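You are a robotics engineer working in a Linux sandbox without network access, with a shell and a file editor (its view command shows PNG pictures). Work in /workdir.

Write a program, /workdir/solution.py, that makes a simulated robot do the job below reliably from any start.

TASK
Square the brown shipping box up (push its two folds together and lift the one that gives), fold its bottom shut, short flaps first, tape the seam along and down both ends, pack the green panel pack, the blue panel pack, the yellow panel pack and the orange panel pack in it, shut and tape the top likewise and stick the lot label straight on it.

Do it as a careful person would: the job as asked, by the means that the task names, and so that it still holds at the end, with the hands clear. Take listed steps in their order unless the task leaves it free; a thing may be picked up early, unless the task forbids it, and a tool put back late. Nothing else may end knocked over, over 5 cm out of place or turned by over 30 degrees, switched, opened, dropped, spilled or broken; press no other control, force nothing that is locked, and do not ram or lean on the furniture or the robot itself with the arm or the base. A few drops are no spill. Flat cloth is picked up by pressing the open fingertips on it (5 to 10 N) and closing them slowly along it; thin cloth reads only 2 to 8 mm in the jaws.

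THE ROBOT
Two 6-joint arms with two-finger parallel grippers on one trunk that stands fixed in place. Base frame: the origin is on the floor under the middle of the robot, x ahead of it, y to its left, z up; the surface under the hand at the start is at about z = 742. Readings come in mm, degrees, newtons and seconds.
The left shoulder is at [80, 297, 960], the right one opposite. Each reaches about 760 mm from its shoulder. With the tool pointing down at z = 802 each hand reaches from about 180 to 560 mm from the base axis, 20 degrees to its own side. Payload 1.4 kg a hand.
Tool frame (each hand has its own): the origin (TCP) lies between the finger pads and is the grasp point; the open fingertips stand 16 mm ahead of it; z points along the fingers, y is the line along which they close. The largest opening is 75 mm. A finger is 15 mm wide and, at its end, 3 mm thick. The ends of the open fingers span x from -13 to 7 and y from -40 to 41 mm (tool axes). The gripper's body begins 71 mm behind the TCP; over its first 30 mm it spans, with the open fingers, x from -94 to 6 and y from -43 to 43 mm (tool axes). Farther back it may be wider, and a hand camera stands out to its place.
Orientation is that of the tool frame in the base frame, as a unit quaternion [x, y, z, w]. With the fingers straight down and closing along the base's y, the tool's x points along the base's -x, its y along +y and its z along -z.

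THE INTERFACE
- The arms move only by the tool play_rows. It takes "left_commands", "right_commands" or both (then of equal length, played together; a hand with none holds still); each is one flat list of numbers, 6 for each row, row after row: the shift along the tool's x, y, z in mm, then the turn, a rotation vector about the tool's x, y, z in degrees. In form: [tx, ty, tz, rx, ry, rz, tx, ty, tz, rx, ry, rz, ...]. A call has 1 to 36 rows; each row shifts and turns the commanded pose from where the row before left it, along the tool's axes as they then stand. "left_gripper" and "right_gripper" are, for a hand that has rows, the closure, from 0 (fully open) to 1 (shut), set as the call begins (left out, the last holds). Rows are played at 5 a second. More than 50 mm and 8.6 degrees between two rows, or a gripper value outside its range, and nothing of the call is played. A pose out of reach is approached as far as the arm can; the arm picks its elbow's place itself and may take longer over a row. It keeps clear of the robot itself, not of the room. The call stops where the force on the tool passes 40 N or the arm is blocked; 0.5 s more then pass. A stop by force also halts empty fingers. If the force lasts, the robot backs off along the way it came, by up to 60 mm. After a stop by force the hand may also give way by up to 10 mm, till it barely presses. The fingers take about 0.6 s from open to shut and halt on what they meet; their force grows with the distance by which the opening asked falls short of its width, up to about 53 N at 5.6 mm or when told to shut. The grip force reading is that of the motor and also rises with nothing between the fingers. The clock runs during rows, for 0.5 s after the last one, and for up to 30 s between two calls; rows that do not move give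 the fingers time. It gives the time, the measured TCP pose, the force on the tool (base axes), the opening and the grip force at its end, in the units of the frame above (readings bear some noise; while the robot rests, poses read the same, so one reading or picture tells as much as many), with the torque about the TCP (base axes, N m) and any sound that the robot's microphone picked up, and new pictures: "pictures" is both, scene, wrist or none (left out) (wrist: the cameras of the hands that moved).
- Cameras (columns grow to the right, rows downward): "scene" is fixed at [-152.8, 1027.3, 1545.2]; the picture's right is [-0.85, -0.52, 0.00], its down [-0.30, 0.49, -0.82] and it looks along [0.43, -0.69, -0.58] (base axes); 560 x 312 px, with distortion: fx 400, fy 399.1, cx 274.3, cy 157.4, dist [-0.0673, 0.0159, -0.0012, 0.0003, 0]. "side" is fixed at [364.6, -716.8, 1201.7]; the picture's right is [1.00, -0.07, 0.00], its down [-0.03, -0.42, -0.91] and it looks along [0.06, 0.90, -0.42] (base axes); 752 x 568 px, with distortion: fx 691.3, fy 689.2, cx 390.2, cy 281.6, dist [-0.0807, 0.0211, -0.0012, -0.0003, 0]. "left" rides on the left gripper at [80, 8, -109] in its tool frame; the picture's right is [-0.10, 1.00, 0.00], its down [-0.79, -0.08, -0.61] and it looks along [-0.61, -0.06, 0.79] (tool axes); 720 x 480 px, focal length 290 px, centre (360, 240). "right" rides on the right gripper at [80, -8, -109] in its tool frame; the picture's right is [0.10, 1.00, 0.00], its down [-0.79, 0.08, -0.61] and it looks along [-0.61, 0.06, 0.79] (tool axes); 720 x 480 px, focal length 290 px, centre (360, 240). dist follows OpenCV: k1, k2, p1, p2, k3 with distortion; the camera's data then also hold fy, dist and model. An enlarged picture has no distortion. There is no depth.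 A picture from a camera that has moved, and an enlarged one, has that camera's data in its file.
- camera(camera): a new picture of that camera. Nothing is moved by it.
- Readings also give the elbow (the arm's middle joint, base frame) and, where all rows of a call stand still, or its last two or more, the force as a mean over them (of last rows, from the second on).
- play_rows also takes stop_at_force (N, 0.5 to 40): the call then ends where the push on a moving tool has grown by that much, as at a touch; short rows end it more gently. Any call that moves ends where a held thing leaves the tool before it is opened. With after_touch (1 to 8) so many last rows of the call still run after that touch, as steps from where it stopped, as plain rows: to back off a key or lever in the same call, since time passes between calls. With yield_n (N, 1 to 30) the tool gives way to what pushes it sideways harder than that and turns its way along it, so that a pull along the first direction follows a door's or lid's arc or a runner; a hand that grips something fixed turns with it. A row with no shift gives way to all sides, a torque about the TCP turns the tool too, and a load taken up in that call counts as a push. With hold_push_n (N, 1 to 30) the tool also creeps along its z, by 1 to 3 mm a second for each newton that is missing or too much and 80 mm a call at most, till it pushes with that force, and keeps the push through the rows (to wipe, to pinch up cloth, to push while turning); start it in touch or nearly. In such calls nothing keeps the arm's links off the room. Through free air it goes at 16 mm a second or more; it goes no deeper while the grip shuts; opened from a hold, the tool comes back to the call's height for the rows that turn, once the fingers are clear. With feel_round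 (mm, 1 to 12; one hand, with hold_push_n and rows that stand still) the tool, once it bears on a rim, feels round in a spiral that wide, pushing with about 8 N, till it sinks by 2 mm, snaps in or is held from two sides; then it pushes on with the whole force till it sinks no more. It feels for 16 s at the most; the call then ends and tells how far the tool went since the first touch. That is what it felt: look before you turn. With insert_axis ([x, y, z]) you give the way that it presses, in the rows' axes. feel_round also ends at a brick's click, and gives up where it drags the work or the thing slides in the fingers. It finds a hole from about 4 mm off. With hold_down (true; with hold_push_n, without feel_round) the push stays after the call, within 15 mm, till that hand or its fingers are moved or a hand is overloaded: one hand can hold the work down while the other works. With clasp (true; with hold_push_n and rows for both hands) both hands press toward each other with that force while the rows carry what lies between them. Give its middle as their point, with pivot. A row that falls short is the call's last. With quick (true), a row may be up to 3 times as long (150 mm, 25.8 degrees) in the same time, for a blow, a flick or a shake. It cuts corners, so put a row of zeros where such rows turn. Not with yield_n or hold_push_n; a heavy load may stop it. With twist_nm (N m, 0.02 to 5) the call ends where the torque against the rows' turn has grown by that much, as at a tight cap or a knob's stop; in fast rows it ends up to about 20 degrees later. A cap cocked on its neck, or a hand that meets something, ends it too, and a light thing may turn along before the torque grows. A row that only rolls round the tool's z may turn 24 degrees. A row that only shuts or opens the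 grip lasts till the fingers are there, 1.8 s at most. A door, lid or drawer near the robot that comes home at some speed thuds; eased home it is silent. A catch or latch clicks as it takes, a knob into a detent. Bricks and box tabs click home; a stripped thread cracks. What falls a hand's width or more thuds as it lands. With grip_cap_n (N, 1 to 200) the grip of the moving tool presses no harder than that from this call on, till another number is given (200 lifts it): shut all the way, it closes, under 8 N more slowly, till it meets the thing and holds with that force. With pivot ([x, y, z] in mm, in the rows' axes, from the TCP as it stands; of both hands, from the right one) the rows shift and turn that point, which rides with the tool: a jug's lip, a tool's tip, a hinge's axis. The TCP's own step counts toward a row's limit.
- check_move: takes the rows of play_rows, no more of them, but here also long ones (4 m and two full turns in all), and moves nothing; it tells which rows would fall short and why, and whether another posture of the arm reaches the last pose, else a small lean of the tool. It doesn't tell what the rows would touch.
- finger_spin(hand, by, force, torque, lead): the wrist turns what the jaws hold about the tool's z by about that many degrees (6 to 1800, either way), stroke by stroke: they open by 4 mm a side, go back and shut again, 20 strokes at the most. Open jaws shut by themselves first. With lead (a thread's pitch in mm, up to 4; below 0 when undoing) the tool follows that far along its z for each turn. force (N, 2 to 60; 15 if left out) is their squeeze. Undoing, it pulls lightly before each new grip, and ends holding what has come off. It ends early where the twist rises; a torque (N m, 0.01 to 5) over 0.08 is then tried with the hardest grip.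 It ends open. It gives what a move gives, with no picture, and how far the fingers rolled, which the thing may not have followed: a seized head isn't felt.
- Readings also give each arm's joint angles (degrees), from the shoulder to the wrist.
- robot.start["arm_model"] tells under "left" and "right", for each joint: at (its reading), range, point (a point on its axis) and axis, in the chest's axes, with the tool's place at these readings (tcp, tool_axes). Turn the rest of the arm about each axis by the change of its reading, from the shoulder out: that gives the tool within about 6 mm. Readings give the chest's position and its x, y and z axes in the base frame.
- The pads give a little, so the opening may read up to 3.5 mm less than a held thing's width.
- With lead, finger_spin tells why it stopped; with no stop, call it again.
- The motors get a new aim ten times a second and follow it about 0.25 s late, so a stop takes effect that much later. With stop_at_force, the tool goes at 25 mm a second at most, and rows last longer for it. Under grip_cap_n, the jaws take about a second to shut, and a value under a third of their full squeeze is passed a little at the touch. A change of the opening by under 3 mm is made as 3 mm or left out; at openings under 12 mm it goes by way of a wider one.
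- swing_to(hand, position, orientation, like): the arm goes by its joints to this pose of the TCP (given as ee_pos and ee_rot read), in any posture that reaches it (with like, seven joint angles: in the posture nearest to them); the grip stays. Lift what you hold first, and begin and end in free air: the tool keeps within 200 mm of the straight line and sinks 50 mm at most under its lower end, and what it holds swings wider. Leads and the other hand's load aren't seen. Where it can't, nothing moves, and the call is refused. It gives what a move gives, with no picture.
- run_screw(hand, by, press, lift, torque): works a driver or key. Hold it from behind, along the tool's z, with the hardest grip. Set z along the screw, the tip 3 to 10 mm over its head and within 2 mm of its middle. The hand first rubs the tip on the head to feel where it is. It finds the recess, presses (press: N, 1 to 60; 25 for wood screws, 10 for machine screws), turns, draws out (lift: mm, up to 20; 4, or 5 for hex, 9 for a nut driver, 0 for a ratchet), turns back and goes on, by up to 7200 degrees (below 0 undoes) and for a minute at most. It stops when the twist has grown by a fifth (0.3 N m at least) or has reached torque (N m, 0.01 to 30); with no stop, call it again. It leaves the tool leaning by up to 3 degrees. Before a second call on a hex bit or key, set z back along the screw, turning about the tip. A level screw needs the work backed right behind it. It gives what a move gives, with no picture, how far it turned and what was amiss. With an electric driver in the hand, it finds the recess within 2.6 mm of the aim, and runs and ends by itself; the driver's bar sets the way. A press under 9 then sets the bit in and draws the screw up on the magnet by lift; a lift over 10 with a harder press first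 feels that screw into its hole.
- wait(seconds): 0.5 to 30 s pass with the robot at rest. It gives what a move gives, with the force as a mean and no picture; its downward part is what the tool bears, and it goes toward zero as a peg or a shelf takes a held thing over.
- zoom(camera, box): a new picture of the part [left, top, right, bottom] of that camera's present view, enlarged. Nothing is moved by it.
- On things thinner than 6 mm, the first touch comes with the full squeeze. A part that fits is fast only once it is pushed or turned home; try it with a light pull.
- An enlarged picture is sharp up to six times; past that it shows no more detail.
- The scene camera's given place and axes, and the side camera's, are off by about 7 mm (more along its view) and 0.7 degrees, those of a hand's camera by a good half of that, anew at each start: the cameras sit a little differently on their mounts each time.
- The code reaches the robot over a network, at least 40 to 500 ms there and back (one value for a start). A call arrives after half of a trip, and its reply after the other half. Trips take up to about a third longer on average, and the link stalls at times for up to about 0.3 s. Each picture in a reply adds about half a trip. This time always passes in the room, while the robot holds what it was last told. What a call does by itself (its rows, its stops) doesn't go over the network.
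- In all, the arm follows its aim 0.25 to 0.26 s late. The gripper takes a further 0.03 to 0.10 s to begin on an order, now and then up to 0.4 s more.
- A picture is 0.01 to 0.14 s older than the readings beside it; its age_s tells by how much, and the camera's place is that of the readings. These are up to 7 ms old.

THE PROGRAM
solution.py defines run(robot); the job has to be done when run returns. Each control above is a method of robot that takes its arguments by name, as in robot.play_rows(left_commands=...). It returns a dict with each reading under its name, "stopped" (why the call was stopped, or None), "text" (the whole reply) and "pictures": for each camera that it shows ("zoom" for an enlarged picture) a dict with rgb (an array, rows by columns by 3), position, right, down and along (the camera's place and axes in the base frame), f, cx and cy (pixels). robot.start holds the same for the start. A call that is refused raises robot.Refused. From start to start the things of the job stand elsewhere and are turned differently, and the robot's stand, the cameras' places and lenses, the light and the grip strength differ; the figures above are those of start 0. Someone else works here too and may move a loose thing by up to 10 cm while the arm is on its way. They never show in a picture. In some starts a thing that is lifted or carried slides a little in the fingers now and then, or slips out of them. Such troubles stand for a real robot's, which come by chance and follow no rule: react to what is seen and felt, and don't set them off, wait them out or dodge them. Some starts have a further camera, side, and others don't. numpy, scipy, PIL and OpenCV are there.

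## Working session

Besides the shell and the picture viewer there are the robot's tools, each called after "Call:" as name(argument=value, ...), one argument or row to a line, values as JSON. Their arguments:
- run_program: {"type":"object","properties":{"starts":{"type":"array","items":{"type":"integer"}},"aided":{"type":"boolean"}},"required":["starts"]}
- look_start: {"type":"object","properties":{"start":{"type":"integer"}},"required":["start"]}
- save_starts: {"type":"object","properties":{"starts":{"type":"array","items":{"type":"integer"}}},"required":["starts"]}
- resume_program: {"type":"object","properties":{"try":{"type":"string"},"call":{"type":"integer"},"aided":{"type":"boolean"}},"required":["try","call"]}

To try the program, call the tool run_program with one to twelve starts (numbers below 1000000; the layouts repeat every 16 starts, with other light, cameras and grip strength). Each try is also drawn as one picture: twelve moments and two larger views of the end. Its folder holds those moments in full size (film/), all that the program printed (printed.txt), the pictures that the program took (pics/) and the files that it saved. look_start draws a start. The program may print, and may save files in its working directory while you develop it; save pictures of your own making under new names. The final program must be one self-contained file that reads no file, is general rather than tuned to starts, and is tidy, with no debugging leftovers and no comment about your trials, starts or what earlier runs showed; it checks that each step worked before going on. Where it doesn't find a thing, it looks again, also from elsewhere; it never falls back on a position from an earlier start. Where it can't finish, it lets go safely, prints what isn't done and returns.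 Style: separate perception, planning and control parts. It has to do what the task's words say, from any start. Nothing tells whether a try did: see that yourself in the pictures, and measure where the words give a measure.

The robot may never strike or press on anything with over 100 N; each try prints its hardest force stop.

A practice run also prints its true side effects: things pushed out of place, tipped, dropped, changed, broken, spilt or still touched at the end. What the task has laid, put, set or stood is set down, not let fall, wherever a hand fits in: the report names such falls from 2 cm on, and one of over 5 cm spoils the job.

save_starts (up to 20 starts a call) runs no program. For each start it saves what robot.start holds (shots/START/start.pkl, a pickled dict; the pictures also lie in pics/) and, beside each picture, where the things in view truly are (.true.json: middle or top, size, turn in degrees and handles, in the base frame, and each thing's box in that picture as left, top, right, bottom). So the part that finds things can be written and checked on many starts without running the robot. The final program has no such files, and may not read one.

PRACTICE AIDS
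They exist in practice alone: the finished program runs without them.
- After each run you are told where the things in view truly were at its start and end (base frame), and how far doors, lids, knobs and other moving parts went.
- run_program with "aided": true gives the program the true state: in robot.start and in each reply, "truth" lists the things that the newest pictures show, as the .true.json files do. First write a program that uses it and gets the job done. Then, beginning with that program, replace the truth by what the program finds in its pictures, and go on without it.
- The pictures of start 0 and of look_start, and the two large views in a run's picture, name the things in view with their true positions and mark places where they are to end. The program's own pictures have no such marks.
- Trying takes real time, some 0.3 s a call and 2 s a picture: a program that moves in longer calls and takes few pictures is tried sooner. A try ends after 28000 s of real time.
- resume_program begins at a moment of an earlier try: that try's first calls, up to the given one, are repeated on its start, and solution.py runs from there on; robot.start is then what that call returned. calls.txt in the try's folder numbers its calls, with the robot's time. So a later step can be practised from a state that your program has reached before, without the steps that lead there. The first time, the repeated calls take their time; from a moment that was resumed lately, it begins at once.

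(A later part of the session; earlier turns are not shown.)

```bash
cd /workdir; cat src/60_clearance.py src/65_planner.py
```

```text
# ======================================================================================
# Planning: clearance and free routes
# ======================================================================================

ROUTE_MARGIN = 22.0


@lru_cache(maxsize=64)
def hand_spheres(opening):
    """The hand as spheres (x, y, z, radius) in the tool frame."""
    layers = ((12, (-9, 3), 4), (2, (-19, -8, 2), 5), (-12, (-31, -15, 0), 7), (-28, (-45, -24, -3), 9),
              (-44, (-60, -42, -23, -5), 11), (-58, (-76, -53, -30, -7), 13))
    fingers = [(x, side * (opening / 2 + .9 * r), z, r) for side in (-1, 1) for z, xs, r in layers for x in xs]
    body = [(x, y, -86, 19) for x in (-78, -55, -33, -10) for y in (-27, 0, 27)] + [(-44, 0, z, 34) for z in (-118, -142, -166)]
    camera = [(x, 0, -114, 10) for x in (10, 26, 42, 58)] + [(82, 0, -112, 22)]
    return np.array(fingers + body + camera, float)


class Body:
    """An arm with its hand, and with what that holds, as spheres."""

    def __init__(self, arm, opening, load=None):
        self.arm = arm
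        self.hand = hand_spheres(opening) if load is None else np.vstack([hand_spheres(opening), load])
        self.radii = np.r_[self.hand[:, 3], [36] * 4, [33] * 7, [45] * 6]

    def centres(self, q):
        tool, points, directions = self.arm.chain(q + self.arm.errors[:6])
        wrist = tool @ (-HAND_OFFSET, 0, -HAND_LENGTH)
        forearm = turn(directions[2], np.degrees(np.arctan2(60, 245))) @ (points[3] - points[2]) * 245 / FOREARM
        return self.arm.errors[6:9] + np.vstack([
            tool @ self.hand[:, :3], wrist + np.outer((50, 72), unit(points[4] - wrist)),
            points[3] + np.outer((-10, 10), directions[3]), points[3] - np.outer(np.linspace(.12, 1, 7), forearm),
            points[1] + np.outer(np.linspace(.25, 1, 6), points[2] - points[1])])

    def spheres(self, q):
        return np.column_stack([self.centres(q), self.radii])


def apart(spheres, others):
    return (cdist(spheres[:, :3], others[:, :3]) - spheres[:, 3:] - others[:, 3]).min()


class Space:
    """What a moving arm has to keep clear of: blocks, and spheres of the other arm."""

    def __init__(self, blocks, spheres=None):
        self.R, self.half = np.array([b.pose.R for b in blocks]), np.array([b.half for b in blocks])[:, None]
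        self.origin = np.array([b.pose.p @ b.pose.R for b in blocks])[:, None]
        self.spheres = spheres

    def gaps(self, spheres):
        """Each sphere's distance to the nearest obstacle."""
        out = np.abs(spheres[:, :3] @ self.R - self.origin) - self.half
        gaps = (np.linalg.norm(np.maximum(out, 0), axis=2) + np.minimum(out.max(2), 0)).min(0)
        if self.spheres is not None:
            gaps = np.minimum(gaps, (cdist(spheres[:, :3], self.spheres[:, :3]) - self.spheres[:, 3]).min(1))
        return gaps - spheres[:, 3]

    def clearance(self, body, q):
        return self.gaps(body.spheres(q)).min()


def find_route(body, space, start, goal):
    """Joint angles to pass, in straight joint moves, so as to get from start to goal untouched."""
    ends = [(s[:, :3], space.gaps(s) - 2) for s in (body.spheres(start), body.spheres(goal))]
    weights = vec(7, 7, 6, 4, 3, 2)       # rough mm per degree

    def free(q):
        spheres = body.spheres(q)
        needs = [gaps + .25 * np.linalg.norm(spheres[:, :3] - centres, axis=1) for centres, gaps in ends]
        return (space.gaps(spheres) >= np.minimum(np.minimum(*needs), ROUTE_MARGIN)).all()

    def passable(a, b):
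        count = int(np.linalg.norm((b - a) * weights) / 14) + 1
        order = np.argsort(np.arange(count) * .618 % 1)[::-1]
        return all(free(a + (b - a) * (k + .5) / count) for k in order)

    def shortened(route):
        if len(route) < 3:
            return route
        skip = next(k for k in range(len(route) - 1, 0, -1) if k == 1 or passable(route[0], route[k]))
        return route[:1] + shortened(route[skip:])

    if passable(start, goal):
        return [goal]
    random = np.random.default_rng(0)
    trees = [[[start]], [[goal]]]
    for attempt in range(2500):
        grown, other = trees[attempt % 2], trees[1 - attempt % 2]
        spread = vec(15, 20, 20, 25, 25, 25) * random.uniform(.2, 1 + attempt / 300)
        aim = np.clip(start + (goal - start) * random.random() + spread * random.normal(size=6), *(JOINT_RANGE + (4, -4)).T)
        branch = min(grown, key=lambda b: np.linalg.norm((b[-1] - aim) * weights))
        new = branch[-1] + (aim - branch[-1]) * min(1, random.uniform(40, 200) / np.linalg.norm((aim - branch[-1]) * weights))
        if not (free(new) and passable(branch[-1], new)):
            continue
        grown.append(branch + [new])
        for meeting in (other[0], min(other, key=lambda b: np.linalg.norm((b[-1] - new) * weights))):
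            if passable(new, meeting[-1]):
                route = grown[-1] + meeting[::-1]
                return shortened(route[::-1] if attempt % 2 else route)[1:]
    raise Setback('no free way for the %s arm' % body.arm.hand)


# ======================================================================================
# Planning: choosing places, grips and attitudes
# ======================================================================================

AMPLE = 20.0        # a rating, in mm to spare, that needs no bettering
HOVER = 75.0
PACK_OPENING, GUN_OPENING = 66.0, 60.0


class Motion:
    """One hand's waypoints, with its opening and what it holds."""

    def __init__(self, hand, steps, opening=0, load=None):
        self.hand, self.steps, self.opening, self.load = hand, [as_step(step) for step in steps], opening, load


def best(options, rating):
    """The first of the best-rated options, and its rating; `rating(option, floor)` may give up at the floor."""
    choice, top = None, -np.inf
    for option in options:
        score = rating(option, top)
        if score > top:
            choice, top = option, score
        if top >= AMPLE:
            break
    return choice, top


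def need(choice, score, what, least=-3):
    if score < least:
        raise Setback('there is no room or reach to ' + what)
    return choice


def facing_robot(x, y):
    """The box's pose at a place, turned so that both hands can clasp its ends."""
    return flat_pose((x, y, MAT_Z), -90 + y / 7)


def footprint(pose, size, centre=(0, 0, 0)):
    """Low spheres that cover a rectangle on the table."""
    xs, ys = (np.linspace(-1, 1, int(length / 28) + 1) * (length / 2 - 16) for length in size[:2])
    return np.array([(*(pose @ (centre[0] + x, centre[1] + y, 0))[:2], TABLE_Z + 30, 24) for x in xs for y in ys])


class Planner:
    """Chooses among the ways to do a piece of work by their reach and clearance."""

    def __init__(self, arms, scene):
        self.arms, self.scene = arms, scene

    def space(self, *without, spheres=None):
        return Space(self.scene.blocks(*without), spheres)

    def spheres(self, motion, step):
        arm = self.arms[motion.hand]
        return Body(arm, motion.opening, motion.load and motion.load.spheres).spheres(arm.angles_for(step.pose)[0])

    def swept(self, motions):
        return np.vstack([self.spheres(motion, step) for motion in motions for step in motion.steps])

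    def rate(self, motion, floor=-np.inf, space=None, touched=None):
        """What a motion has to spare in reach and clearance; near the fingertips it may come close to what it touches."""
        score = AMPLE
        for step in motion.steps:
            score = min(score, 3 * self.arms[motion.hand].angles_for(step.pose, step.forces(motion.load))[1])
            if score <= floor:
                return score
        for step, surface in zip(motion.steps, touched or itertools.repeat(None)) if space else ():
            spheres = self.spheres(motion, step)
            gaps = space.gaps(spheres)
            if surface:
                from_tip = np.linalg.norm(spheres[:, :3] - step.pose @ step.at, axis=1)
                gaps = np.minimum(gaps, surface.gaps(spheres) + np.maximum(0, 25 - .3 * from_tip))
            score = min(score, gaps.min())
            if score <= floor:
                break
        return score

    def choose(self, motions, space, touched=None):
        return best(motions, partial(self.rate, space=space, touched=touched))

    def over_table(self, *without):
        """The obstacles for a hand that works right down at the table top."""
        return Space(self.scene.blocks(*without)[1:])

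    def in_the_way(self, spheres):
        low = spheres[spheres[:, 2] - spheres[:, 3] < GUN_Z + 45]
        return [name for name in ('tape gun',) + PACK_COLOURS
                if name in self.scene and self.scene[name].pose and Space(self.scene[name].blocks()).gaps(low).min() < 5]

    # ---- looking

    def viewpoint(self, hand, point, bearing, space, distance=340, steepness=48):
        """A tool pose whose camera sees a point in the free part of its picture, looking about along this bearing."""
        def pose(turned, tilted, nearer, roll):
            ray = level(bearing + turned) * cosd(steepness + tilted) - EZ * sind(steepness + tilted)
            R = axes(ray, level(bearing + turned + 90)) @ turn(EZ, roll) @ turn(EX, -20)
            return Pose(point - ray * distance * (1 - nearer / 100), R) @ self.arms[hand].mount().inv()
        changes = sorted(itertools.product((0, 20, -20, 40, -40, 65, -65), (0, -10, 10, -20), (0, 15), (0, 30, -30, 60, -60)),
                         key=lambda change: np.abs(change) @ (1, 2, 1.5, .6))
        motion = need(*self.choose((Motion(hand, [pose(*change)], WIDEST) for change in changes), space), 'look at the work', 5)
        return motion.steps[0].pose

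    # ---- the box

    def roll(self, tube, spot, hand, space):
        return self.choose((Motion(hand, rolling_path(tube, spot, hand, pitch), WIDEST) for pitch in (112, 118, 106, 124, 100, 130, 94)), space)

    def flip(self, box, spot, hand, space):
        options = itertools.product((130, 150, 110), (180, 200, 160, 220), (100, 85, 118))
        return self.choose((Motion(hand, flipping_path(box, spot, hand, *option)) for option in options), space)

    def slide(self, box, goal, hand, space):
        options = itertools.product((175, 155, 195, 135, 215), (90, 270, 60, 120, 240, 300))
        return self.choose((Motion(hand, sliding_path(box, goal, hand, *option)) for option in options), space)

    def align(self, tube, goal, hand, space):
        return self.choose((Motion(hand, aligning_path(tube, goal, hand, pitch), WIDEST) for pitch in (140, 125, 155, 170)), space)

    def spin(self, box, goal, hand, space, ends=False):
        way = np.sign(wrap(goal.yaw - box.yaw))
        stations = [box.blend(at_height(goal, box.p[2]), part) for part in (0, 0, 0, .25, .5, .75, 1, 1, 1)]
        presses = [(0, 22), (0, 0)] + [(1, 0)] * 5 + [(0, 0), (0, 22)]
        normal = unit(wall_push(stations[4], hand, way, ends, DOWN, 1).push)
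        motions = (Motion(hand, [wall_push(at, hand, way, ends, R, *press) for at, press in zip(stations, presses)])
                   for R in attitudes(normal, (45, 30, 10), (0, 25, -25, 45, -45)))
        return self.choose(motions, space, [Space(standing_box(box.p[2], 90, 90).blocks(at)) for at in stations])

    def both(self, way, start, goal, *without, **options):
        """Both hands' motions in moving the box, and their joint rating."""
        motions, scores = zip(*(way(start, goal, hand, self.space('box', *without), **options) for hand in HANDS))
        return list(motions), min(scores)

    def work_at(self, spot):
        """The main motions of all the work on the standing box at this spot."""
        motions = [motion for way in (self.roll, self.flip) for motion in self.both(way, spot, spot, 'tape gun', *PACK_COLOURS)[0]]
        for rim in (UPTURNED_RIM, UPRIGHT_RIM):
            box, turned = at_height(spot, rim), flat_pose(at_height(spot, rim).p, TAPING_YAW)
            motions += [Motion(hand, [short_flap(box, hand, -30, 55), short_flap(box, hand, 160, 45, 4.5), long_flap(box, hand, -15),
                                      long_flap(box, hand, 20, 58, 7), long_flap(box, hand, 90, 58, 7)]) for hand in HANDS]
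            steps = [stroke[-1] for stroke in taping_strokes(turned, WORK_GRIP).values()]
            motions.append(Motion('right', steps, 22, Load(self.scene['tape gun'], WORK_GRIP)))
        load = Load(pack('blue'), Pose((-4, 0, -4), DOWN))
        return motions + [Motion(hand, packing_path(box, hand, load, (0, 30, MAT_Z + 47), 30)[:2], 46, load) for hand in HANDS]

    def work_spot(self):
        """Where the box is to stand for all the work on it, and the room that this work takes, as spheres."""
        space, plans = self.space('box', 'tape gun', *PACK_COLOURS), []
        for x, y in itertools.product((395, 380, 410), (-20, 0, -40, -60)):
            spot = facing_robot(x, y)
            motions = self.work_at(spot)
            room = np.vstack([self.swept(motions), (x, y, TABLE_Z + 30, np.hypot(HALF_LENGTH, HALF_WIDTH) + 15)])
            score = min(self.scene.inset([spot.p]) - 80, *(self.rate(motion, space=space) for motion in motions))
            plans.append((score - 1.5 * len(self.in_the_way(room)), spot, room))
        score, spot, room = max(plans, key=lambda plan: plan[0])
        return need(spot, score, 'work on the box', -15), room

    def squaring(self, flat, goal, shift, spot, floor=-np.inf):
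        """The rating of squaring the box up after drawing it to a goal, and the room that this takes."""
        tube, strokes = goal @ Pose(EX * shift), squaring_strokes(goal, shift)
        motions = [Motion(hand, path[::-8]) for stroke in strokes.values() for hand, path in stroke.items()]
        motions += [Motion(hand, [fold_pinch(goal, 2, 0, 12)[hand], fold_pinch(goal, 30, 16)[hand]]) for hand in HANDS]
        motions += [Motion(hand, dragging_path(flat, goal, hand)[3:6:2]) for hand in HANDS if goal is not flat]
        space = self.over_table('box', 'tape gun', *PACK_COLOURS)
        lying = footprint(goal, *sleeve().bulk[0])
        score = min(self.scene.inset(lying) + 25, AMPLE if goal is flat else space.gaps(lying).min() + 15)
        for motion in motions:
            score = min(score, self.rate(motion, floor, space)) if score > floor else score
        if score <= floor:
            return score, None
        rolls, rolling = self.both(self.roll, tube, spot, 'tape gun', *PACK_COLOURS)
        room = [self.swept(motions + rolls), footprint(tube, *sleeve(90).bulk[0])]
        if goal is not flat:
            passed = np.vstack([footprint(flat.blend(goal, part), *sleeve().bulk[0]) for part in (.35, .7, 1)])
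            room.append(passed[Space(sleeve().blocks(flat.moved(EZ * 22))).gaps(passed) > -20])
        return min(score, rolling), np.vstack(room)

    def squaring_plan(self, flat, spot, may_drag):
        """Where to draw the flat box, how far to shift it as it opens, and the room needed."""
        options = [(flat, shift) for shift in (0, 30, 60, 90, 120)]
        for x, y, shift in itertools.product((420, 445, 400), (0, -30, 30, -60), (0, 50, 100)) if may_drag else ():
            options.append((facing_robot(x, y) @ Pose(-EX * shift), shift))

        def cost(goal, shift):
            return abs(shift) / 60 + (0 if goal is flat else 3 + flat.gap(goal)[0] / 60)

        def rating(option, floor):
            score, room = self.squaring(flat, *option, spot, floor + cost(*option)) if 12 - cost(*option) > floor else (floor, None)
            return floor if room is None else min(score, 12) - cost(*option) - 3 * len(self.in_the_way(room))
        (goal, shift), _ = best(sorted(options, key=lambda option: cost(*option)), rating)
        return goal, shift, self.squaring(flat, goal, shift, spot)[1]

    def steadying(self, box, load):
        """Where the left fingertips hold the box down beside the seam while the gun passes."""
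        strokes = taping_strokes(box, load.grip)
        passing = Motion('right', strokes['over'][-1:] + strokes['along'][:-1] + strokes['down'][1::5] + strokes['cut'][-1:], 22, load)
        spots = [box @ (x, 58, 1.5) for x in (-40, 0, 40)]
        motions = (Motion('left', [touch(spot, -EZ, R, 0, 22), touch(spot, -EZ, R), touch(spot, -EZ, R, 14)])
                   for spot in spots for R in attitudes(-box.R[:, 1]) + attitudes(box.R[:, 0]))
        top = Space(standing_box(box.p[2], 90, 90).blocks(box))
        return self.choose(motions, self.space('box', spheres=self.swept([passing])), [top] * 3)

    # ---- loose things

    def gripping(self, thing, pose, hand, grip, opening, floor=-np.inf):
        """The rating of a grip on a thing that lies at this pose."""
        tool = pose @ grip
        return self.rate(Motion(hand, [tool, tool.moved(EZ * 55)], opening), floor, self.over_table(thing.name))

    def pack_grip(self, thing, hand, tilts):
        return best(pack_grips(thing, hand, tilts), lambda grip, floor: self.gripping(thing, thing.pose, hand, grip, PACK_OPENING)
                    - 12 * np.linalg.norm(grip.R[:2, 2]))

    def parking(self, thing, near, hand, grips, opening, room, bearings):
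        """The nearest place outside the room where a thing can lie, turned from the arm's line by one of these bearings."""
        room = room[room[:, 2] - room[:, 3] < GUN_Z + 50]
        space, poses = Space(self.scene.blocks(thing.name)[1:], room), []
        for x, y, bearing in itertools.product(range(180, 620, 20), range(140, 760, 20), bearings):
            place = vec(x, y * SIDE[hand], thing.z)
            poses.append(flat_pose(place, heading(outward(hand, place)) + bearing))

        def rating(pose, floor):
            spheres = placed_spheres(pose, thing.spheres)
            score = self.scene.inset(spheres) - 10
            score = min(score, space.gaps(spheres).min()) if score > floor else score
            for grip in grips:
                score = min(score, self.gripping(thing, pose, hand, grip, opening, floor)) if score > floor else score
            return score
        poses.sort(key=lambda pose: vec(1, .5) @ near.gap(pose))
        return need(*best(poses, rating), 'put the %s aside' % thing.name, 0)

    def labelling(self, label, box):
        """How the left hand pinches the label, and where on the box's top it lays it."""
        space, top = self.space('lot label'), Space(self.scene['box'].blocks())
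        feeder, others = Space(label.blocks()[:1]), self.space('box')

        def rating(option, floor):
            grip, place = option
            pinch = label.pose @ grip
            taking = Motion('left', [pinch @ Pose(-EZ * 40), pinch, pinch.moved(label.pose.R @ (0, -25, 70))], 22)
            score = self.rate(taking, floor, space, [feeder] * 3)
            laying = Motion('left', [(place @ grip).moved(EZ * height) for height in (5, 60)])
            return min(score, self.rate(laying, floor, others, [top] * 2)) if score > floor else score
        grips = [label_grip(bearing, tilt, way) for tilt in (18, 24, 30) for bearing in (0, 15, -15, 30, -30, 45, -45) for way in (-1, 1)]
        places = [box @ flat_pose((0, y, 3), yaw) for y in (38, -38) for yaw in (-90, 90)]
        return need(*best(itertools.product(grips, places), rating), 'put the label on')
```

```bash
cd /workdir; cat src/55_strokes.py src/47_scene.py src/25_things.py
```

```text
# ======================================================================================
# Planning: where the fingers go for each piece of work
# ======================================================================================

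FINGERTIP, TIP_FRONT, TIP_MIDDLE, TIP_BACK = vec(0, 0, 16), vec(5, 0, 16), vec(-3, 0, 16), vec(-8, 0, 16)
TAPING_YAW = -48.0
CLASP_FORCE = 6.0
CARRY_GRIP, WORK_GRIP = Pose((15, 0, 0), DOWN), Pose((45, 0, 0), turn(EZ, 180) @ DOWN)      # the tool in the gun's frame
TAB_DEPTH = 48.0
PACK_SLOTS = ((-3, 30, 0), (-3, -30, 0), (-16, 30, 1), (-16, -30, 1))       # x, y and layer in the box


class Step:
    """A true tool pose, with the force that a point of the tool is to exert there."""

    def __init__(self, pose, push=(0, 0, 0), at=FINGERTIP):
        self.pose, self.push, self.at = pose, np.array(push, float), np.array(at, float)

    def blend(self, other, part):
        at = other.at if not self.push.any() else self.at if not other.push.any() else self.at + (other.at - self.at) * part
        return Step(self.pose.blend(other.pose, part), self.push + (other.push - self.push) * part, at)

    def moved(self, shift):
        return Step(self.pose.moved(shift), self.push, self.at)

    def forces(self, load=None):
        """The outside forces on the tool, each as (point in the tool frame, force)."""
        return [(self.at, -self.push)] * bool(self.push.any()) + ([(load.centre, -EZ * load.thing.weight)] if load else [])


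def as_step(goal):
    return goal if isinstance(goal, Step) else Step(goal)


class Load:
    """A thing in a hand; `grip` is the tool's pose in the thing's frame."""

    def __init__(self, thing, grip):
        self.thing, self.grip = thing, grip
        self.centre, self.spheres = grip.inv() @ thing.centre, placed_spheres(grip.inv(), thing.spheres)


def lean(toward, angle, x):
    """The tool pointing down, its tip leaning by this angle toward a level direction."""
    return axes(-EZ * cosd(angle) + unit(toward) * sind(angle), x)


def tip_step(frame, point, R, at=FINGERTIP, push=(0, 0, 0)):
    """A point of the tool at a place, with an attitude and a push, all given in a thing's frame."""
    return Step(frame @ Pose(np.asarray(point, float) - R @ at, R), frame.R @ push, at)


def touch(point, normal, R, force=0, away=0, drag=(0, 0, 0)):
    """The shut fingertips pressing on a surface along its inward normal, or standing off from it."""
    lead = (cuboid((16, 5, 0)) @ (normal @ R)).max()
    return tip_step(Pose(), point - normal * (away + lead), R, TIP_MIDDLE, normal * force + drag)


def attitudes(toward, leans=(50, 35, 20), sways=(0, 20, -20, 35, -35, 50, -50)):
    """Attitudes of a tool that points down and leans toward a level direction."""
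    return [axes(-EZ + toward * np.tan(np.radians(a)) + np.cross(EZ, toward) * np.tan(np.radians(b)), turn(EZ, spin) @ -toward)
            for a in leans for b in sways for spin in (0, 45, -45, 90, -90, 135, -135, 180)]


def flat_press(flat, hand, force=0, away=0, drag=(0, 0, 0)):
    """A fingertip on top of the flat box, steep enough to take it along."""
    point = flat @ ((-50, -25, 9) if hand == 'left' else (170, -25, 11))
    return touch(point, -EZ, lean(outward(hand, point), 12, -outward(hand, point)), force, away, drag)


def dragging_path(flat, goal, hand, force=8):
    """One hand's part in drawing the flat box over the table."""
    way = flat_press(goal, hand).pose.p - flat_press(flat, hand).pose.p
    drag = way / (np.linalg.norm(way) + 10) * force * .45
    return ([flat_press(flat, hand, 0, 40), flat_press(flat, hand), flat_press(flat, hand, force)]
            + [flat_press(flat.blend(goal, part), hand, force, 0, drag) for part in (0, .5, 1)]
            + [flat_press(goal, hand, force), flat_press(goal, hand), flat_press(goal, hand, 0, 40)])


def fold_stop(flat, force=0, away=0, height=1.5, slant=30, down=0):
    """The left fingertip behind the left fold."""
    return tip_step(flat, (-LONG_WALL / 2 - 3 - away, 0, height), lean(EX, slant, -EY), TIP_MIDDLE, (force, 0, -down))


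def fold_lift(flat, angle, push=(0, 0, 0), radius=SHORT_WALL + 3):
    """The right fingertip at the right fold, whose end wall is raised by this angle."""
    point = (LONG_WALL / 2 + radius * cosd(angle), 0, BOARD + radius * sind(angle))
    return tip_step(flat, point, lean(-EX, 20 + min(angle, 90) / 4.5, -EY), TIP_MIDDLE, push)


def fold_pinch(flat, angle, force, away=0):
    """Both fingertips pushing the folds toward each other."""
    return {'left': fold_stop(flat, force, away, down=1), 'right': fold_lift(flat, angle, -EX * force, SHORT_WALL + 3 + away)}


def squaring_strokes(flat, shift, start=30):
    """Both hands' ways that raise the right fold once it gives, shift the sleeve and bend it past square."""
    def left(at, angle, extra=0):
        part = np.clip((angle - 30) / 40, 0, 1)
        return fold_stop(at, 6.5 * cosd(angle) + 3 * sind(angle) - 1 + extra, 3 * part, 1.5 + 6 * part, 30 + 15 * part)

    def right(at, angle):
        return fold_lift(at, angle, turn(EY, -angle) @ (-6.5, 0, 3))
    shifted, rising, passing = flat @ Pose(EX * shift), np.linspace(start, 80, 11), range(85, 106, 5)
    return {
        'raise': {'left': [left(flat, a) for a in rising], 'right': [right(flat, a) for a in rising]},
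        'shift': {'left': [left(at, 80, 2.5 * (shift > 0)) for at in (flat, shifted)], 'right': [right(at, 80) for at in (flat, shifted)]},
        'pass': {'left': [left(shifted, min(a, 95)) for a in passing],
                 'right': [right(shifted, a) for a in passing] + [fold_lift(shifted, 108, radius=122)]},
        'leave': {'left': [fold_stop(shifted, 0, 25, 15, 45), fold_stop(shifted, 0, 130, 130, 45)]},
        'bend': {'right': [fold_lift(shifted, a, radius=120) for a in range(111, 151, 3)]},
        'ease': {'right': [fold_lift(shifted, 135)] + [fold_lift(shifted, a, radius=168) for a in range(130, 104, -5)]
                          + [fold_lift(shifted, 100, radius=188)]}}


def pitched(angle):
    """The direction across a box that lies this far from straight up, toward its far side."""
    return EY * sind(angle) + EZ * cosd(angle)


def end_clasp(frame, hand, pitch, slant, force=0, away=0):
    """Both open fingertips on an end wall; the frame lies midway between the end walls."""
    inward = SIDE[hand] * EX
    R = axes(inward * cosd(slant) + pitched(pitch) * sind(slant), pitched(pitch))
    return tip_step(frame, -inward * (HALF_LENGTH + away), R, TIP_BACK, inward * force)


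def end_pin(frame, hand, pitch, spin, force=0, away=0):
    """The shut fingertips on an end wall, nearly square to it, so that they hold it by friction."""
    inward = SIDE[hand] * EX
    R = axes(inward * cosd(15) + pitched(pitch) * sind(15), pitched(spin))
    return touch(frame @ (-inward * HALF_LENGTH), frame.R @ inward, frame.R @ R, force, away)


def clasped(at, stations, force=CLASP_FORCE):
    """A hand's way in to an end wall, pressing on it through the stations, and out again."""
    first, last = stations[0], stations[-1]
    return ([at(*first, 0, 22), at(*first, 0, 0), at(*first, force, 0)] + [at(*station, force, 0) for station in stations]
            + [at(*last, force, 0), at(*last, 0, 0), at(*last, 0, 22)])


def rolling_path(tube, spot, hand, pitch):
    """One hand's part in tipping the lying sleeve away from the robot, onto its top flaps at the work spot."""
    def at(angle, lift, force, away):
        middle = at_height(tube.blend(spot, angle / 90), MAT_Z + (HALF_SLEEVE - 1) * sind(angle) + HALF_WIDTH * cosd(angle) + lift)
        return end_clasp(middle @ Pose(20 * pitched(angle)), hand, pitch + angle, 14, force, away)
    return clasped(at, [(0, 0)] + [(angle, 15) for angle in range(0, 91, 15)] + [(90, 5), (90, 0)])


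def flipping_path(box, spot, hand, first_pitch, last_pitch, spin):
    """One hand's part in turning the upturned box over about its long axis, onto the work spot."""
    def at(angle, z, force, away):
        pitch = first_pitch + (last_pitch - first_pitch) * angle / 180
        return end_pin(at_height(box.blend(spot, angle / 180), MAT_Z + z), hand, pitch, spin + .96 * angle, force, away)
    return clasped(at, [(0, 93), (0, 115)] + [(angle, 138) for angle in range(24, 145, 24)] + [(180, 104), (180, 89), (180, 81)])


def sliding_path(box, goal, hand, pitch, spin):
    """One hand's part in shifting the box along the table by its end walls."""
    def at(part, force, away):
        return end_pin(at_height(box.blend(goal, part), MAT_Z + 78), hand, pitch, spin, force, away)
    return clasped(at, [(0,), (.5,), (1,)])


def aligning_path(tube, goal, hand, pitch):
    """One hand's part in shoving and turning the lying sleeve by its end walls."""
    def at(part, force, away):
        return end_clasp(at_height(tube.blend(goal, part), MAT_Z + 95), hand, pitch, 35, force, away)
    return clasped(at, [(0,), (.5,), (1,)], 3)


def short_flap(box, hand, angle, radius=45, force=0, tilt=None, aside=0):
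    """A fingertip on the short flap at its own end of the box, which is folded in by this angle."""
    inward = SIDE[hand] * EX
    normal = inward * cosd(angle) - EZ * sind(angle)
    tilt = np.interp(angle, (0, 90, 130, 165), (55, 35, 22, 10)) if tilt is None else tilt
    point = -inward * SHORT_HINGE + (0, aside, -4) + radius * (EZ * cosd(angle) + inward * sind(angle)) - 2 * normal
    return tip_step(box, point, lean(inward, tilt, -inward), TIP_FRONT, force * normal)


def long_flap(box, hand, angle, radius=58, force=0, aside=0):
    """The left fingertip on the far long flap or the right one on the near flap, which is folded in by this angle."""
    along, inward = SIDE[hand] * EX, -SIDE[hand] * EY
    normal = inward * cosd(angle) - EZ * sind(angle)
    point = -inward * LONG_HINGE - along * aside + radius * (EZ * cosd(angle) + inward * sind(angle)) - normal * (2 + 5 * cosd(angle))
    return tip_step(box, point, lean(along, 52, -along), TIP_FRONT, force * normal)


def wall_push(box, hand, way, ends, R, force=0, away=0):
    """A fingertip beside a corner, on an end wall or a long wall, where it turns the box this way round."""
    side = SIDE[hand]
    point, normal = ((-HALF_LENGTH, -55 * way, 0), EX) if ends else ((-80, HALF_WIDTH * way, 0), -way * EY)
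    return touch(box @ (side * vec(*point) - EZ * 25), box.R @ normal * side, R, force, away)


def seam_hold(box, height=0, force=0):
    """The left fingertips astride the seam, holding both long flaps down."""
    return tip_step(box, (-60, 0, 2 + height), lean(EX, 30, -EX), FINGERTIP, -EZ * force)


def roller_step(box, grip, x, z, swing, push=(0, 0, 0)):
    """The gun nose down over the seam with its roller's axis here, the nose swung ahead by this angle."""
    nose, back = -EZ * cosd(swing) - EX * sind(swing), EX * cosd(swing) - EZ * sind(swing)
    return tip_step(box, (x, 0, z), axes(np.cross(nose, back), nose) @ grip.R, grip.inv() @ GUN_ROLLER, push)


def taping_strokes(box, grip):
    """The gun's way up the right end wall, along the seam, down the left end wall, through the cut and off."""
    at = partial(roller_step, box, grip)
    wall, right, left, down = HALF_LENGTH + 12, (-5.5, 0, 0), (5.5, 0, 0), (0, 0, -6.5)
    return {
        'ready': [at(wall + 25, -TAB_DEPTH, 10)],
        'up': [at(wall, -TAB_DEPTH, 10)] + [at(wall, -TAB_DEPTH, 10, right)] * 3 + [at(wall, -12, 10, right), at(wall, -12, 10)],
        'over': [at(wall + 1, 10, 10), at(118, 17, 10), at(102, 14, 10)] + [at(102, 14, 10, down)] * 3 + [at(45, 14, 5, down)],
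        'along': [at(0, 14, -5, down), at(-30, 14, -12, down), at(-60, 14, -20, down), at(-101, 14, -38, down), at(-101, 14, -38)],
        'down': [at(-118, 16, -44), at(-wall - 3, 6, -48), at(-wall, -12, -48)] + [at(-wall, -12, -48, left)] * 3
                + [at(-wall, -TAB_DEPTH, -48, left)] * 2,
        'cut': [at(-wall, -TAB_DEPTH, -36, (4, 0, 0))] * 2 + [at(-wall, -TAB_DEPTH, -36), at(-wall - 25, 5 - TAB_DEPTH, -36)],
        'off': [at(-wall - 25, 50, -36)]}


def pack_grips(thing, hand, tilts=(0,)):
    """Ways to hold a pack across its width, as tool poses in its frame; a tilt stretches the arm's reach."""
    out = outward(hand, thing.pose.p) @ thing.pose.R
    return [Pose((way * 4, 0, -4), axes(np.clip(out * np.tan(np.radians(tilt)), (-1, -.2, 0), (1, .2, 0)) - EZ, way * EX))
            for tilt in tilts for way in (1, -1)]


def packing_path(box, hand, load, slot, tilt):
    """The tool's way in between the upright flaps and down, leaning toward the box's middle, till the pack stands in its slot."""
    def holding(R, x, y, z):
        corners = (load.grip.inv() @ cuboid(*load.thing.bulk[0])) @ (box.R @ R).T
        return at_height(Pose(box @ (x, y, 0) - corners.mean(0), box.R @ R), z - corners[:, 2].min())
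    (x, y, floor), inward = slot, SIDE[hand] * EX
    upright = axes((x, y, -215), -inward)
    return [holding(lean(inward + EY * .6, tilt, -inward), x / 2, y * .7, box.p[2] + FLAP + 8),
            holding(upright, x, y, box.p[2] - 22), holding(upright, x, y, floor + 8), holding(upright, x, y, floor - 3)]


def label_grip(bearing, tilt, way):
    """The tool in the label's frame, pinching its free end from this bearing."""
    toward = level(90 - bearing)
    z = toward * cosd(tilt) - EZ * sind(tilt)
    return Pose(vec(-.4 * bearing, -34, 0) - z * 8, axes(z, way * np.cross(EZ, toward)))


# ======================================================================================
# Perception: the table and what lies on it
# ======================================================================================

SURVEY_POSTURES = [[-15, -8, 103, 85, 90, -15], [-15, 10, 87, 70, 88, -10], [35, 16, 80, 82, 90, 22], [40, -6, 103, 84, 90, 40]]
FURNITURE = [Block(Pose((500, 0, TABLE_Z - 100)), (1400, 2400, 200)), Block(Pose((0, 0, 860)), (300, 860, 100))]
NOT_YET_SEEN = [Block(Pose((615, 0, 885), turn(EY, CARD_LEAN)), (12, 1460, 340)), Block(Pose((500, 0, 790)), (700, 1400, 100))]


class Scene(dict):
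    """The loose things by name, the table's outline and the fixed obstacles."""

    def __init__(self):
        super().__init__((thing.name, thing) for thing in (sleeve(spread=0), tape_gun(), lot_label(), *map(pack, PACK_COLOURS)))
        self.fixed, self.table = FURNITURE + NOT_YET_SEEN, None

    def put(self, thing, pose):
        self[thing.name], thing.pose = thing, pose
        return thing

    def blocks(self, *without):
        return self.fixed + [block for name, thing in self.items() if thing.pose and name not in without for block in thing.blocks()]

    def inset(self, points):
        """How far the outermost of these points lies inside the table's edge."""
        return min(cv2.pointPolygonTest(self.table, (float(x), float(y)), True) for x, y, *_ in points)


def find_card(points):
    """The leaning instruction card, as the plane that most of the scene points above the table lie on."""
    points = points[(points[:, 2] > TABLE_Z + 20) & (points[:, 2] < TABLE_Z + 300) & (np.abs(points[:, 1]) < 600)]
    most, card = 0, None
    for yaw in range(-35, 36):
        R = turn(EZ, yaw) @ turn(EY, CARD_LEAN)
        depth, across, _ = (points @ R).T
        near = np.abs(depth - np.arange(-100, 500, 3)[:, None]) < 5
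        on = near[near.sum(1).argmax()]
        if on.sum() > most:
            middle = R @ vec(depth[on].mean(), np.percentile(across[on], (2, 98)).mean(), 0)
            most, card = on.sum(), Pose(middle + R[:, 2] * (TABLE_Z - middle[2]) / R[2, 2], R)
    if most < 30:
        raise Failure('the instruction card is not found')
    return Block(card, (60, CARD_WIDTH + 30, CARD_HEIGHT), (28, 0, CARD_HEIGHT / 2))


def find_table(views):
    """The outline of the table top, as a convex polygon."""
    green = cv2.morphologyEx((Chart.votes(views, 'table', TABLE_Z) > .2).astype(np.uint8), cv2.MORPH_OPEN, np.ones((3, 3)))
    count, labels = cv2.connectedComponents(green)
    pieces = [Chart.points(0)[labels == k][:, :2] for k in range(1, count)]
    pieces = [piece for piece in pieces if len(piece) > 100 and np.abs(piece[:, 1]).min() < 500]
    if not pieces:
        raise Failure('the table is not found')
    return cv2.convexHull(np.vstack(pieces).astype(np.float32))[:, 0]


def recognise(thing, views):
    """Looks for a thing where it was, then anywhere and in its other forms; gives it and its sighting, or None."""
    if thing.pose:
        sighting = fit_shape(thing.shape, views, at_height(thing.pose, thing.z))
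        if sighting.sound(.7):
            return thing, sighting
    found = []
    for form in [thing] + [variant() for variant in thing.variants]:
        found.append((form, search_shape(form.shape, views, form.z, form.yaws)))
        if found[-1][1].sound(.8):
            break
    return max((item for item in found if item[1].sound()), key=lambda item: item[1].share, default=None)


def height_error(scene, views):
    """By how much the calibrated arms see the things on the table too high."""
    free = ON_TABLE + (0, 0, 5, 0, 0, 0)
    return float(np.median([fit_shape(thing.shape, views, thing.pose, free).pose.p[2] - thing.z for thing in scene.values()]))


# ======================================================================================
# The things of the job
# ======================================================================================

# The flat or lying box has its frame on the mat under the middle of the lower long wall, the standing box in the
# middle of its upper rim; x runs along the long walls to the robot's right.
HALF_LENGTH, HALF_WIDTH, WALL, FLAP, BOARD = 113.0, 78.0, 101.0, 76.0, 3.5
LONG_WALL, SHORT_WALL, HALF_SLEEVE = 220.0, 150.0, WALL / 2 + FLAP
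SHORT_HINGE, LONG_HINGE = 111.5, 76.5
UPRIGHT_RIM, UPTURNED_RIM = MAT_Z + WALL + 1, MAT_Z + WALL + FLAP
PACK_COLOURS = ('green', 'blue', 'yellow', 'orange')
PACK_SIZES = ((82, 46, 40), (82, 40, 46), (46, 40, 82))      # as it lies, fallen on its side, standing on end
LABEL_SIZE, LABEL_Z = (60, 90, 0), 815.0      # the label's y runs from its free end into the feeder
GUN_Z = 769.0       # the gun's frame lies in the middle of its handle, with x toward its nose
GUN_HUB, GUN_ROLLER = vec(130, 27, 0), vec(231, -32, 0)
CARD_LEAN, CARD_WIDTH, CARD_HEIGHT = 31.0, 440.0, 330.0


def cuboid(size, centre=(0, 0, 0)):
    return np.array(list(itertools.product((-.5, .5), repeat=3))) * size + centre


def disc(radius, centre):
    return np.array([radius * level(a) for a in range(0, 360, 20)]) + centre


class Block:
    """A box-shaped obstacle."""

    def __init__(self, pose, size, centre=(0, 0, 0)):
        self.pose, self.half = pose @ Pose(centre), np.asarray(size, float) / 2

    def corners(self):
        return self.pose @ cuboid(2 * self.half)


class Shape:
    """How a thing looks: `layers(*joints)` gives its convex parts, as arrays of corners, for each colour."""

    def __init__(self, layers, joints=(), spreads=()):
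        self.layers = layers if callable(layers) else partial(dict, layers)
        self.joints, self.spreads = np.array(joints, float), np.array(spreads, float)


def sleeve_layers(angle):
    wall = cuboid((LONG_WALL + BOARD * sind(angle), 2 * HALF_SLEEVE, BOARD), (0, 0, BOARD / 2))
    return {'card': [np.vstack([wall, wall + SHORT_WALL * vec(cosd(angle), 0, sind(angle)) + EZ * BOARD])]}


def box_layers(depth, shear, *flaps):
    """The standing box with this shear and these angles of its left, right, near and far flaps."""
    parts = [cuboid((LONG_WALL + BOARD, SHORT_WALL + 2 * BOARD, depth), (0, 0, -depth / 2))]
    for inward, angle in zip((EX, -EX, EY, -EY), flaps):
        width, hinge = (SHORT_WALL, -inward * LONG_WALL / 2 - EZ * 4) if inward[0] else (LONG_WALL, -inward * LONG_HINGE)
        frame = Pose(hinge, axes(EZ * cosd(angle) + inward * sind(angle), np.cross(EZ, inward)))
        parts.append(frame @ cuboid((width - 6, BOARD, FLAP), (0, 0, FLAP / 2)))
    return {'card': [part + np.outer(part[:, 1], (sind(shear), cosd(shear) - 1, 0)) for part in parts]}


class Thing:
    """A loose thing: how it looks and lies, its bulk as blocks and as spheres in its own frame, and where it is."""

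    def __init__(self, name, shape, z, yaws, bulk, spheres=None, weight=0, centre=(0, 0, 0), variants=()):
        self.name, self.shape, self.z, self.yaws, self.bulk = name, shape, z, yaws, bulk
        self.spheres, self.weight, self.centre, self.variants = spheres, weight, centre, variants
        self.pose, self.origin, self.joints = None, None, shape.joints

    def blocks(self, pose=None):
        return [Block(pose or self.pose, size, centre) for size, centre in self.bulk]


def placed_spheres(pose, spheres):
    return np.column_stack([pose @ spheres[:, :3], spheres[:, 3]])


def sleeve(angle=2.0, spread=40):
    """The box lying on a long wall, its end walls raised by this angle."""
    lean, height = SHORT_WALL * cosd(angle), SHORT_WALL * sind(angle) + 2 * BOARD
    bulk = [((LONG_WALL + abs(lean) + 2 * BOARD, 2 * HALF_SLEEVE, height), (lean / 2, 0, height / 2))]
    return Thing('box', Shape(sleeve_layers, [angle], [spread]), MAT_Z, range(-135, -44, 5), bulk,
                 variants=[partial(sleeve, other) for other in (2, 30, 60, 90) if spread])


def standing_box(rim, short=0, long=0, spread=25):
    """The box standing with its upper rim at this height and its upper flaps folded in by these angles."""
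    depth, above = rim - MAT_Z, FLAP * cosd(min(short, long)) + 1
    shape = Shape(partial(box_layers, depth), [0, short, short, long, long], [3] + [spread] * 4)
    bulk = [((2 * HALF_LENGTH, 2 * HALF_WIDTH, depth + above), (0, 0, (above - depth) / 2))]
    return Thing('box', shape, rim, range(-160, 20, 6), bulk)


def pack(colour, size=PACK_SIZES[0]):
    """A pack about the middle of its top; the green one stands out from the table by that face alone."""
    length, width, height = size
    layers = {colour: [cuboid((length, width, 0)) if colour == 'green' else cuboid(size, (0, 0, -height / 2))]}
    if size == PACK_SIZES[0]:
        layers['white'] = [cuboid((73, 19, 0))]
    centres = np.vstack([cuboid(vec(*size) - 22), cuboid((0, width - 22, height - 22))[:4]]) - EZ * height / 2
    return Thing(colour, Shape(layers), TABLE_Z + height, range(0, 180, 10), [(size, (0, 0, -height / 2))],
                 np.column_stack([centres, [14] * 12]), .8, (0, 0, -height / 2),
                 [partial(pack, colour, other) for other in PACK_SIZES if other != size])


def tape_gun():
    handle = np.vstack([cuboid((126, 21, 22)), cuboid((119, 14, 30))]) + EX * 5.5
    bulk = [((130, 24, 44), (5, 0, -7)), ((40, 56, 30), (55, 4, -14)), ((108, 108, 58), GUN_HUB), ((62, 70, 56), (214, -10, -1))]
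    spheres = ([(x, 0, 0, 18) for x in (-45, -20, 5, 30, 55)] + [(x, y, z, 16) for x, y in ((200, -10), (232, -28)) for z in (-16, 0, 16)]
               + [(*(GUN_HUB + 30 * level(a) + EZ * z), 24) for a in range(0, 360, 60) for z in (-8, 8)])
    return Thing('tape gun', Shape({'red': [handle, disc(36, GUN_HUB + EZ * 24)]}), GUN_Z, range(0, 360, 6), bulk,
                 np.array(spheres, float), 4.4, (102, 15, -2))


def lot_label():
    """The label, with the feeder that it lies on as part of its bulk."""
    return Thing('lot label', Shape({'white': [cuboid(LABEL_SIZE)]}), LABEL_Z, range(-180, 0, 10),
                 [((122, 120, 75), (0, 38, -38)), ((60, 90, 2), (0, 0, 0))],
                 np.array([(x, y, -4, 17) for x in (-15, 15) for y in (-28, 0, 28)], float))
```

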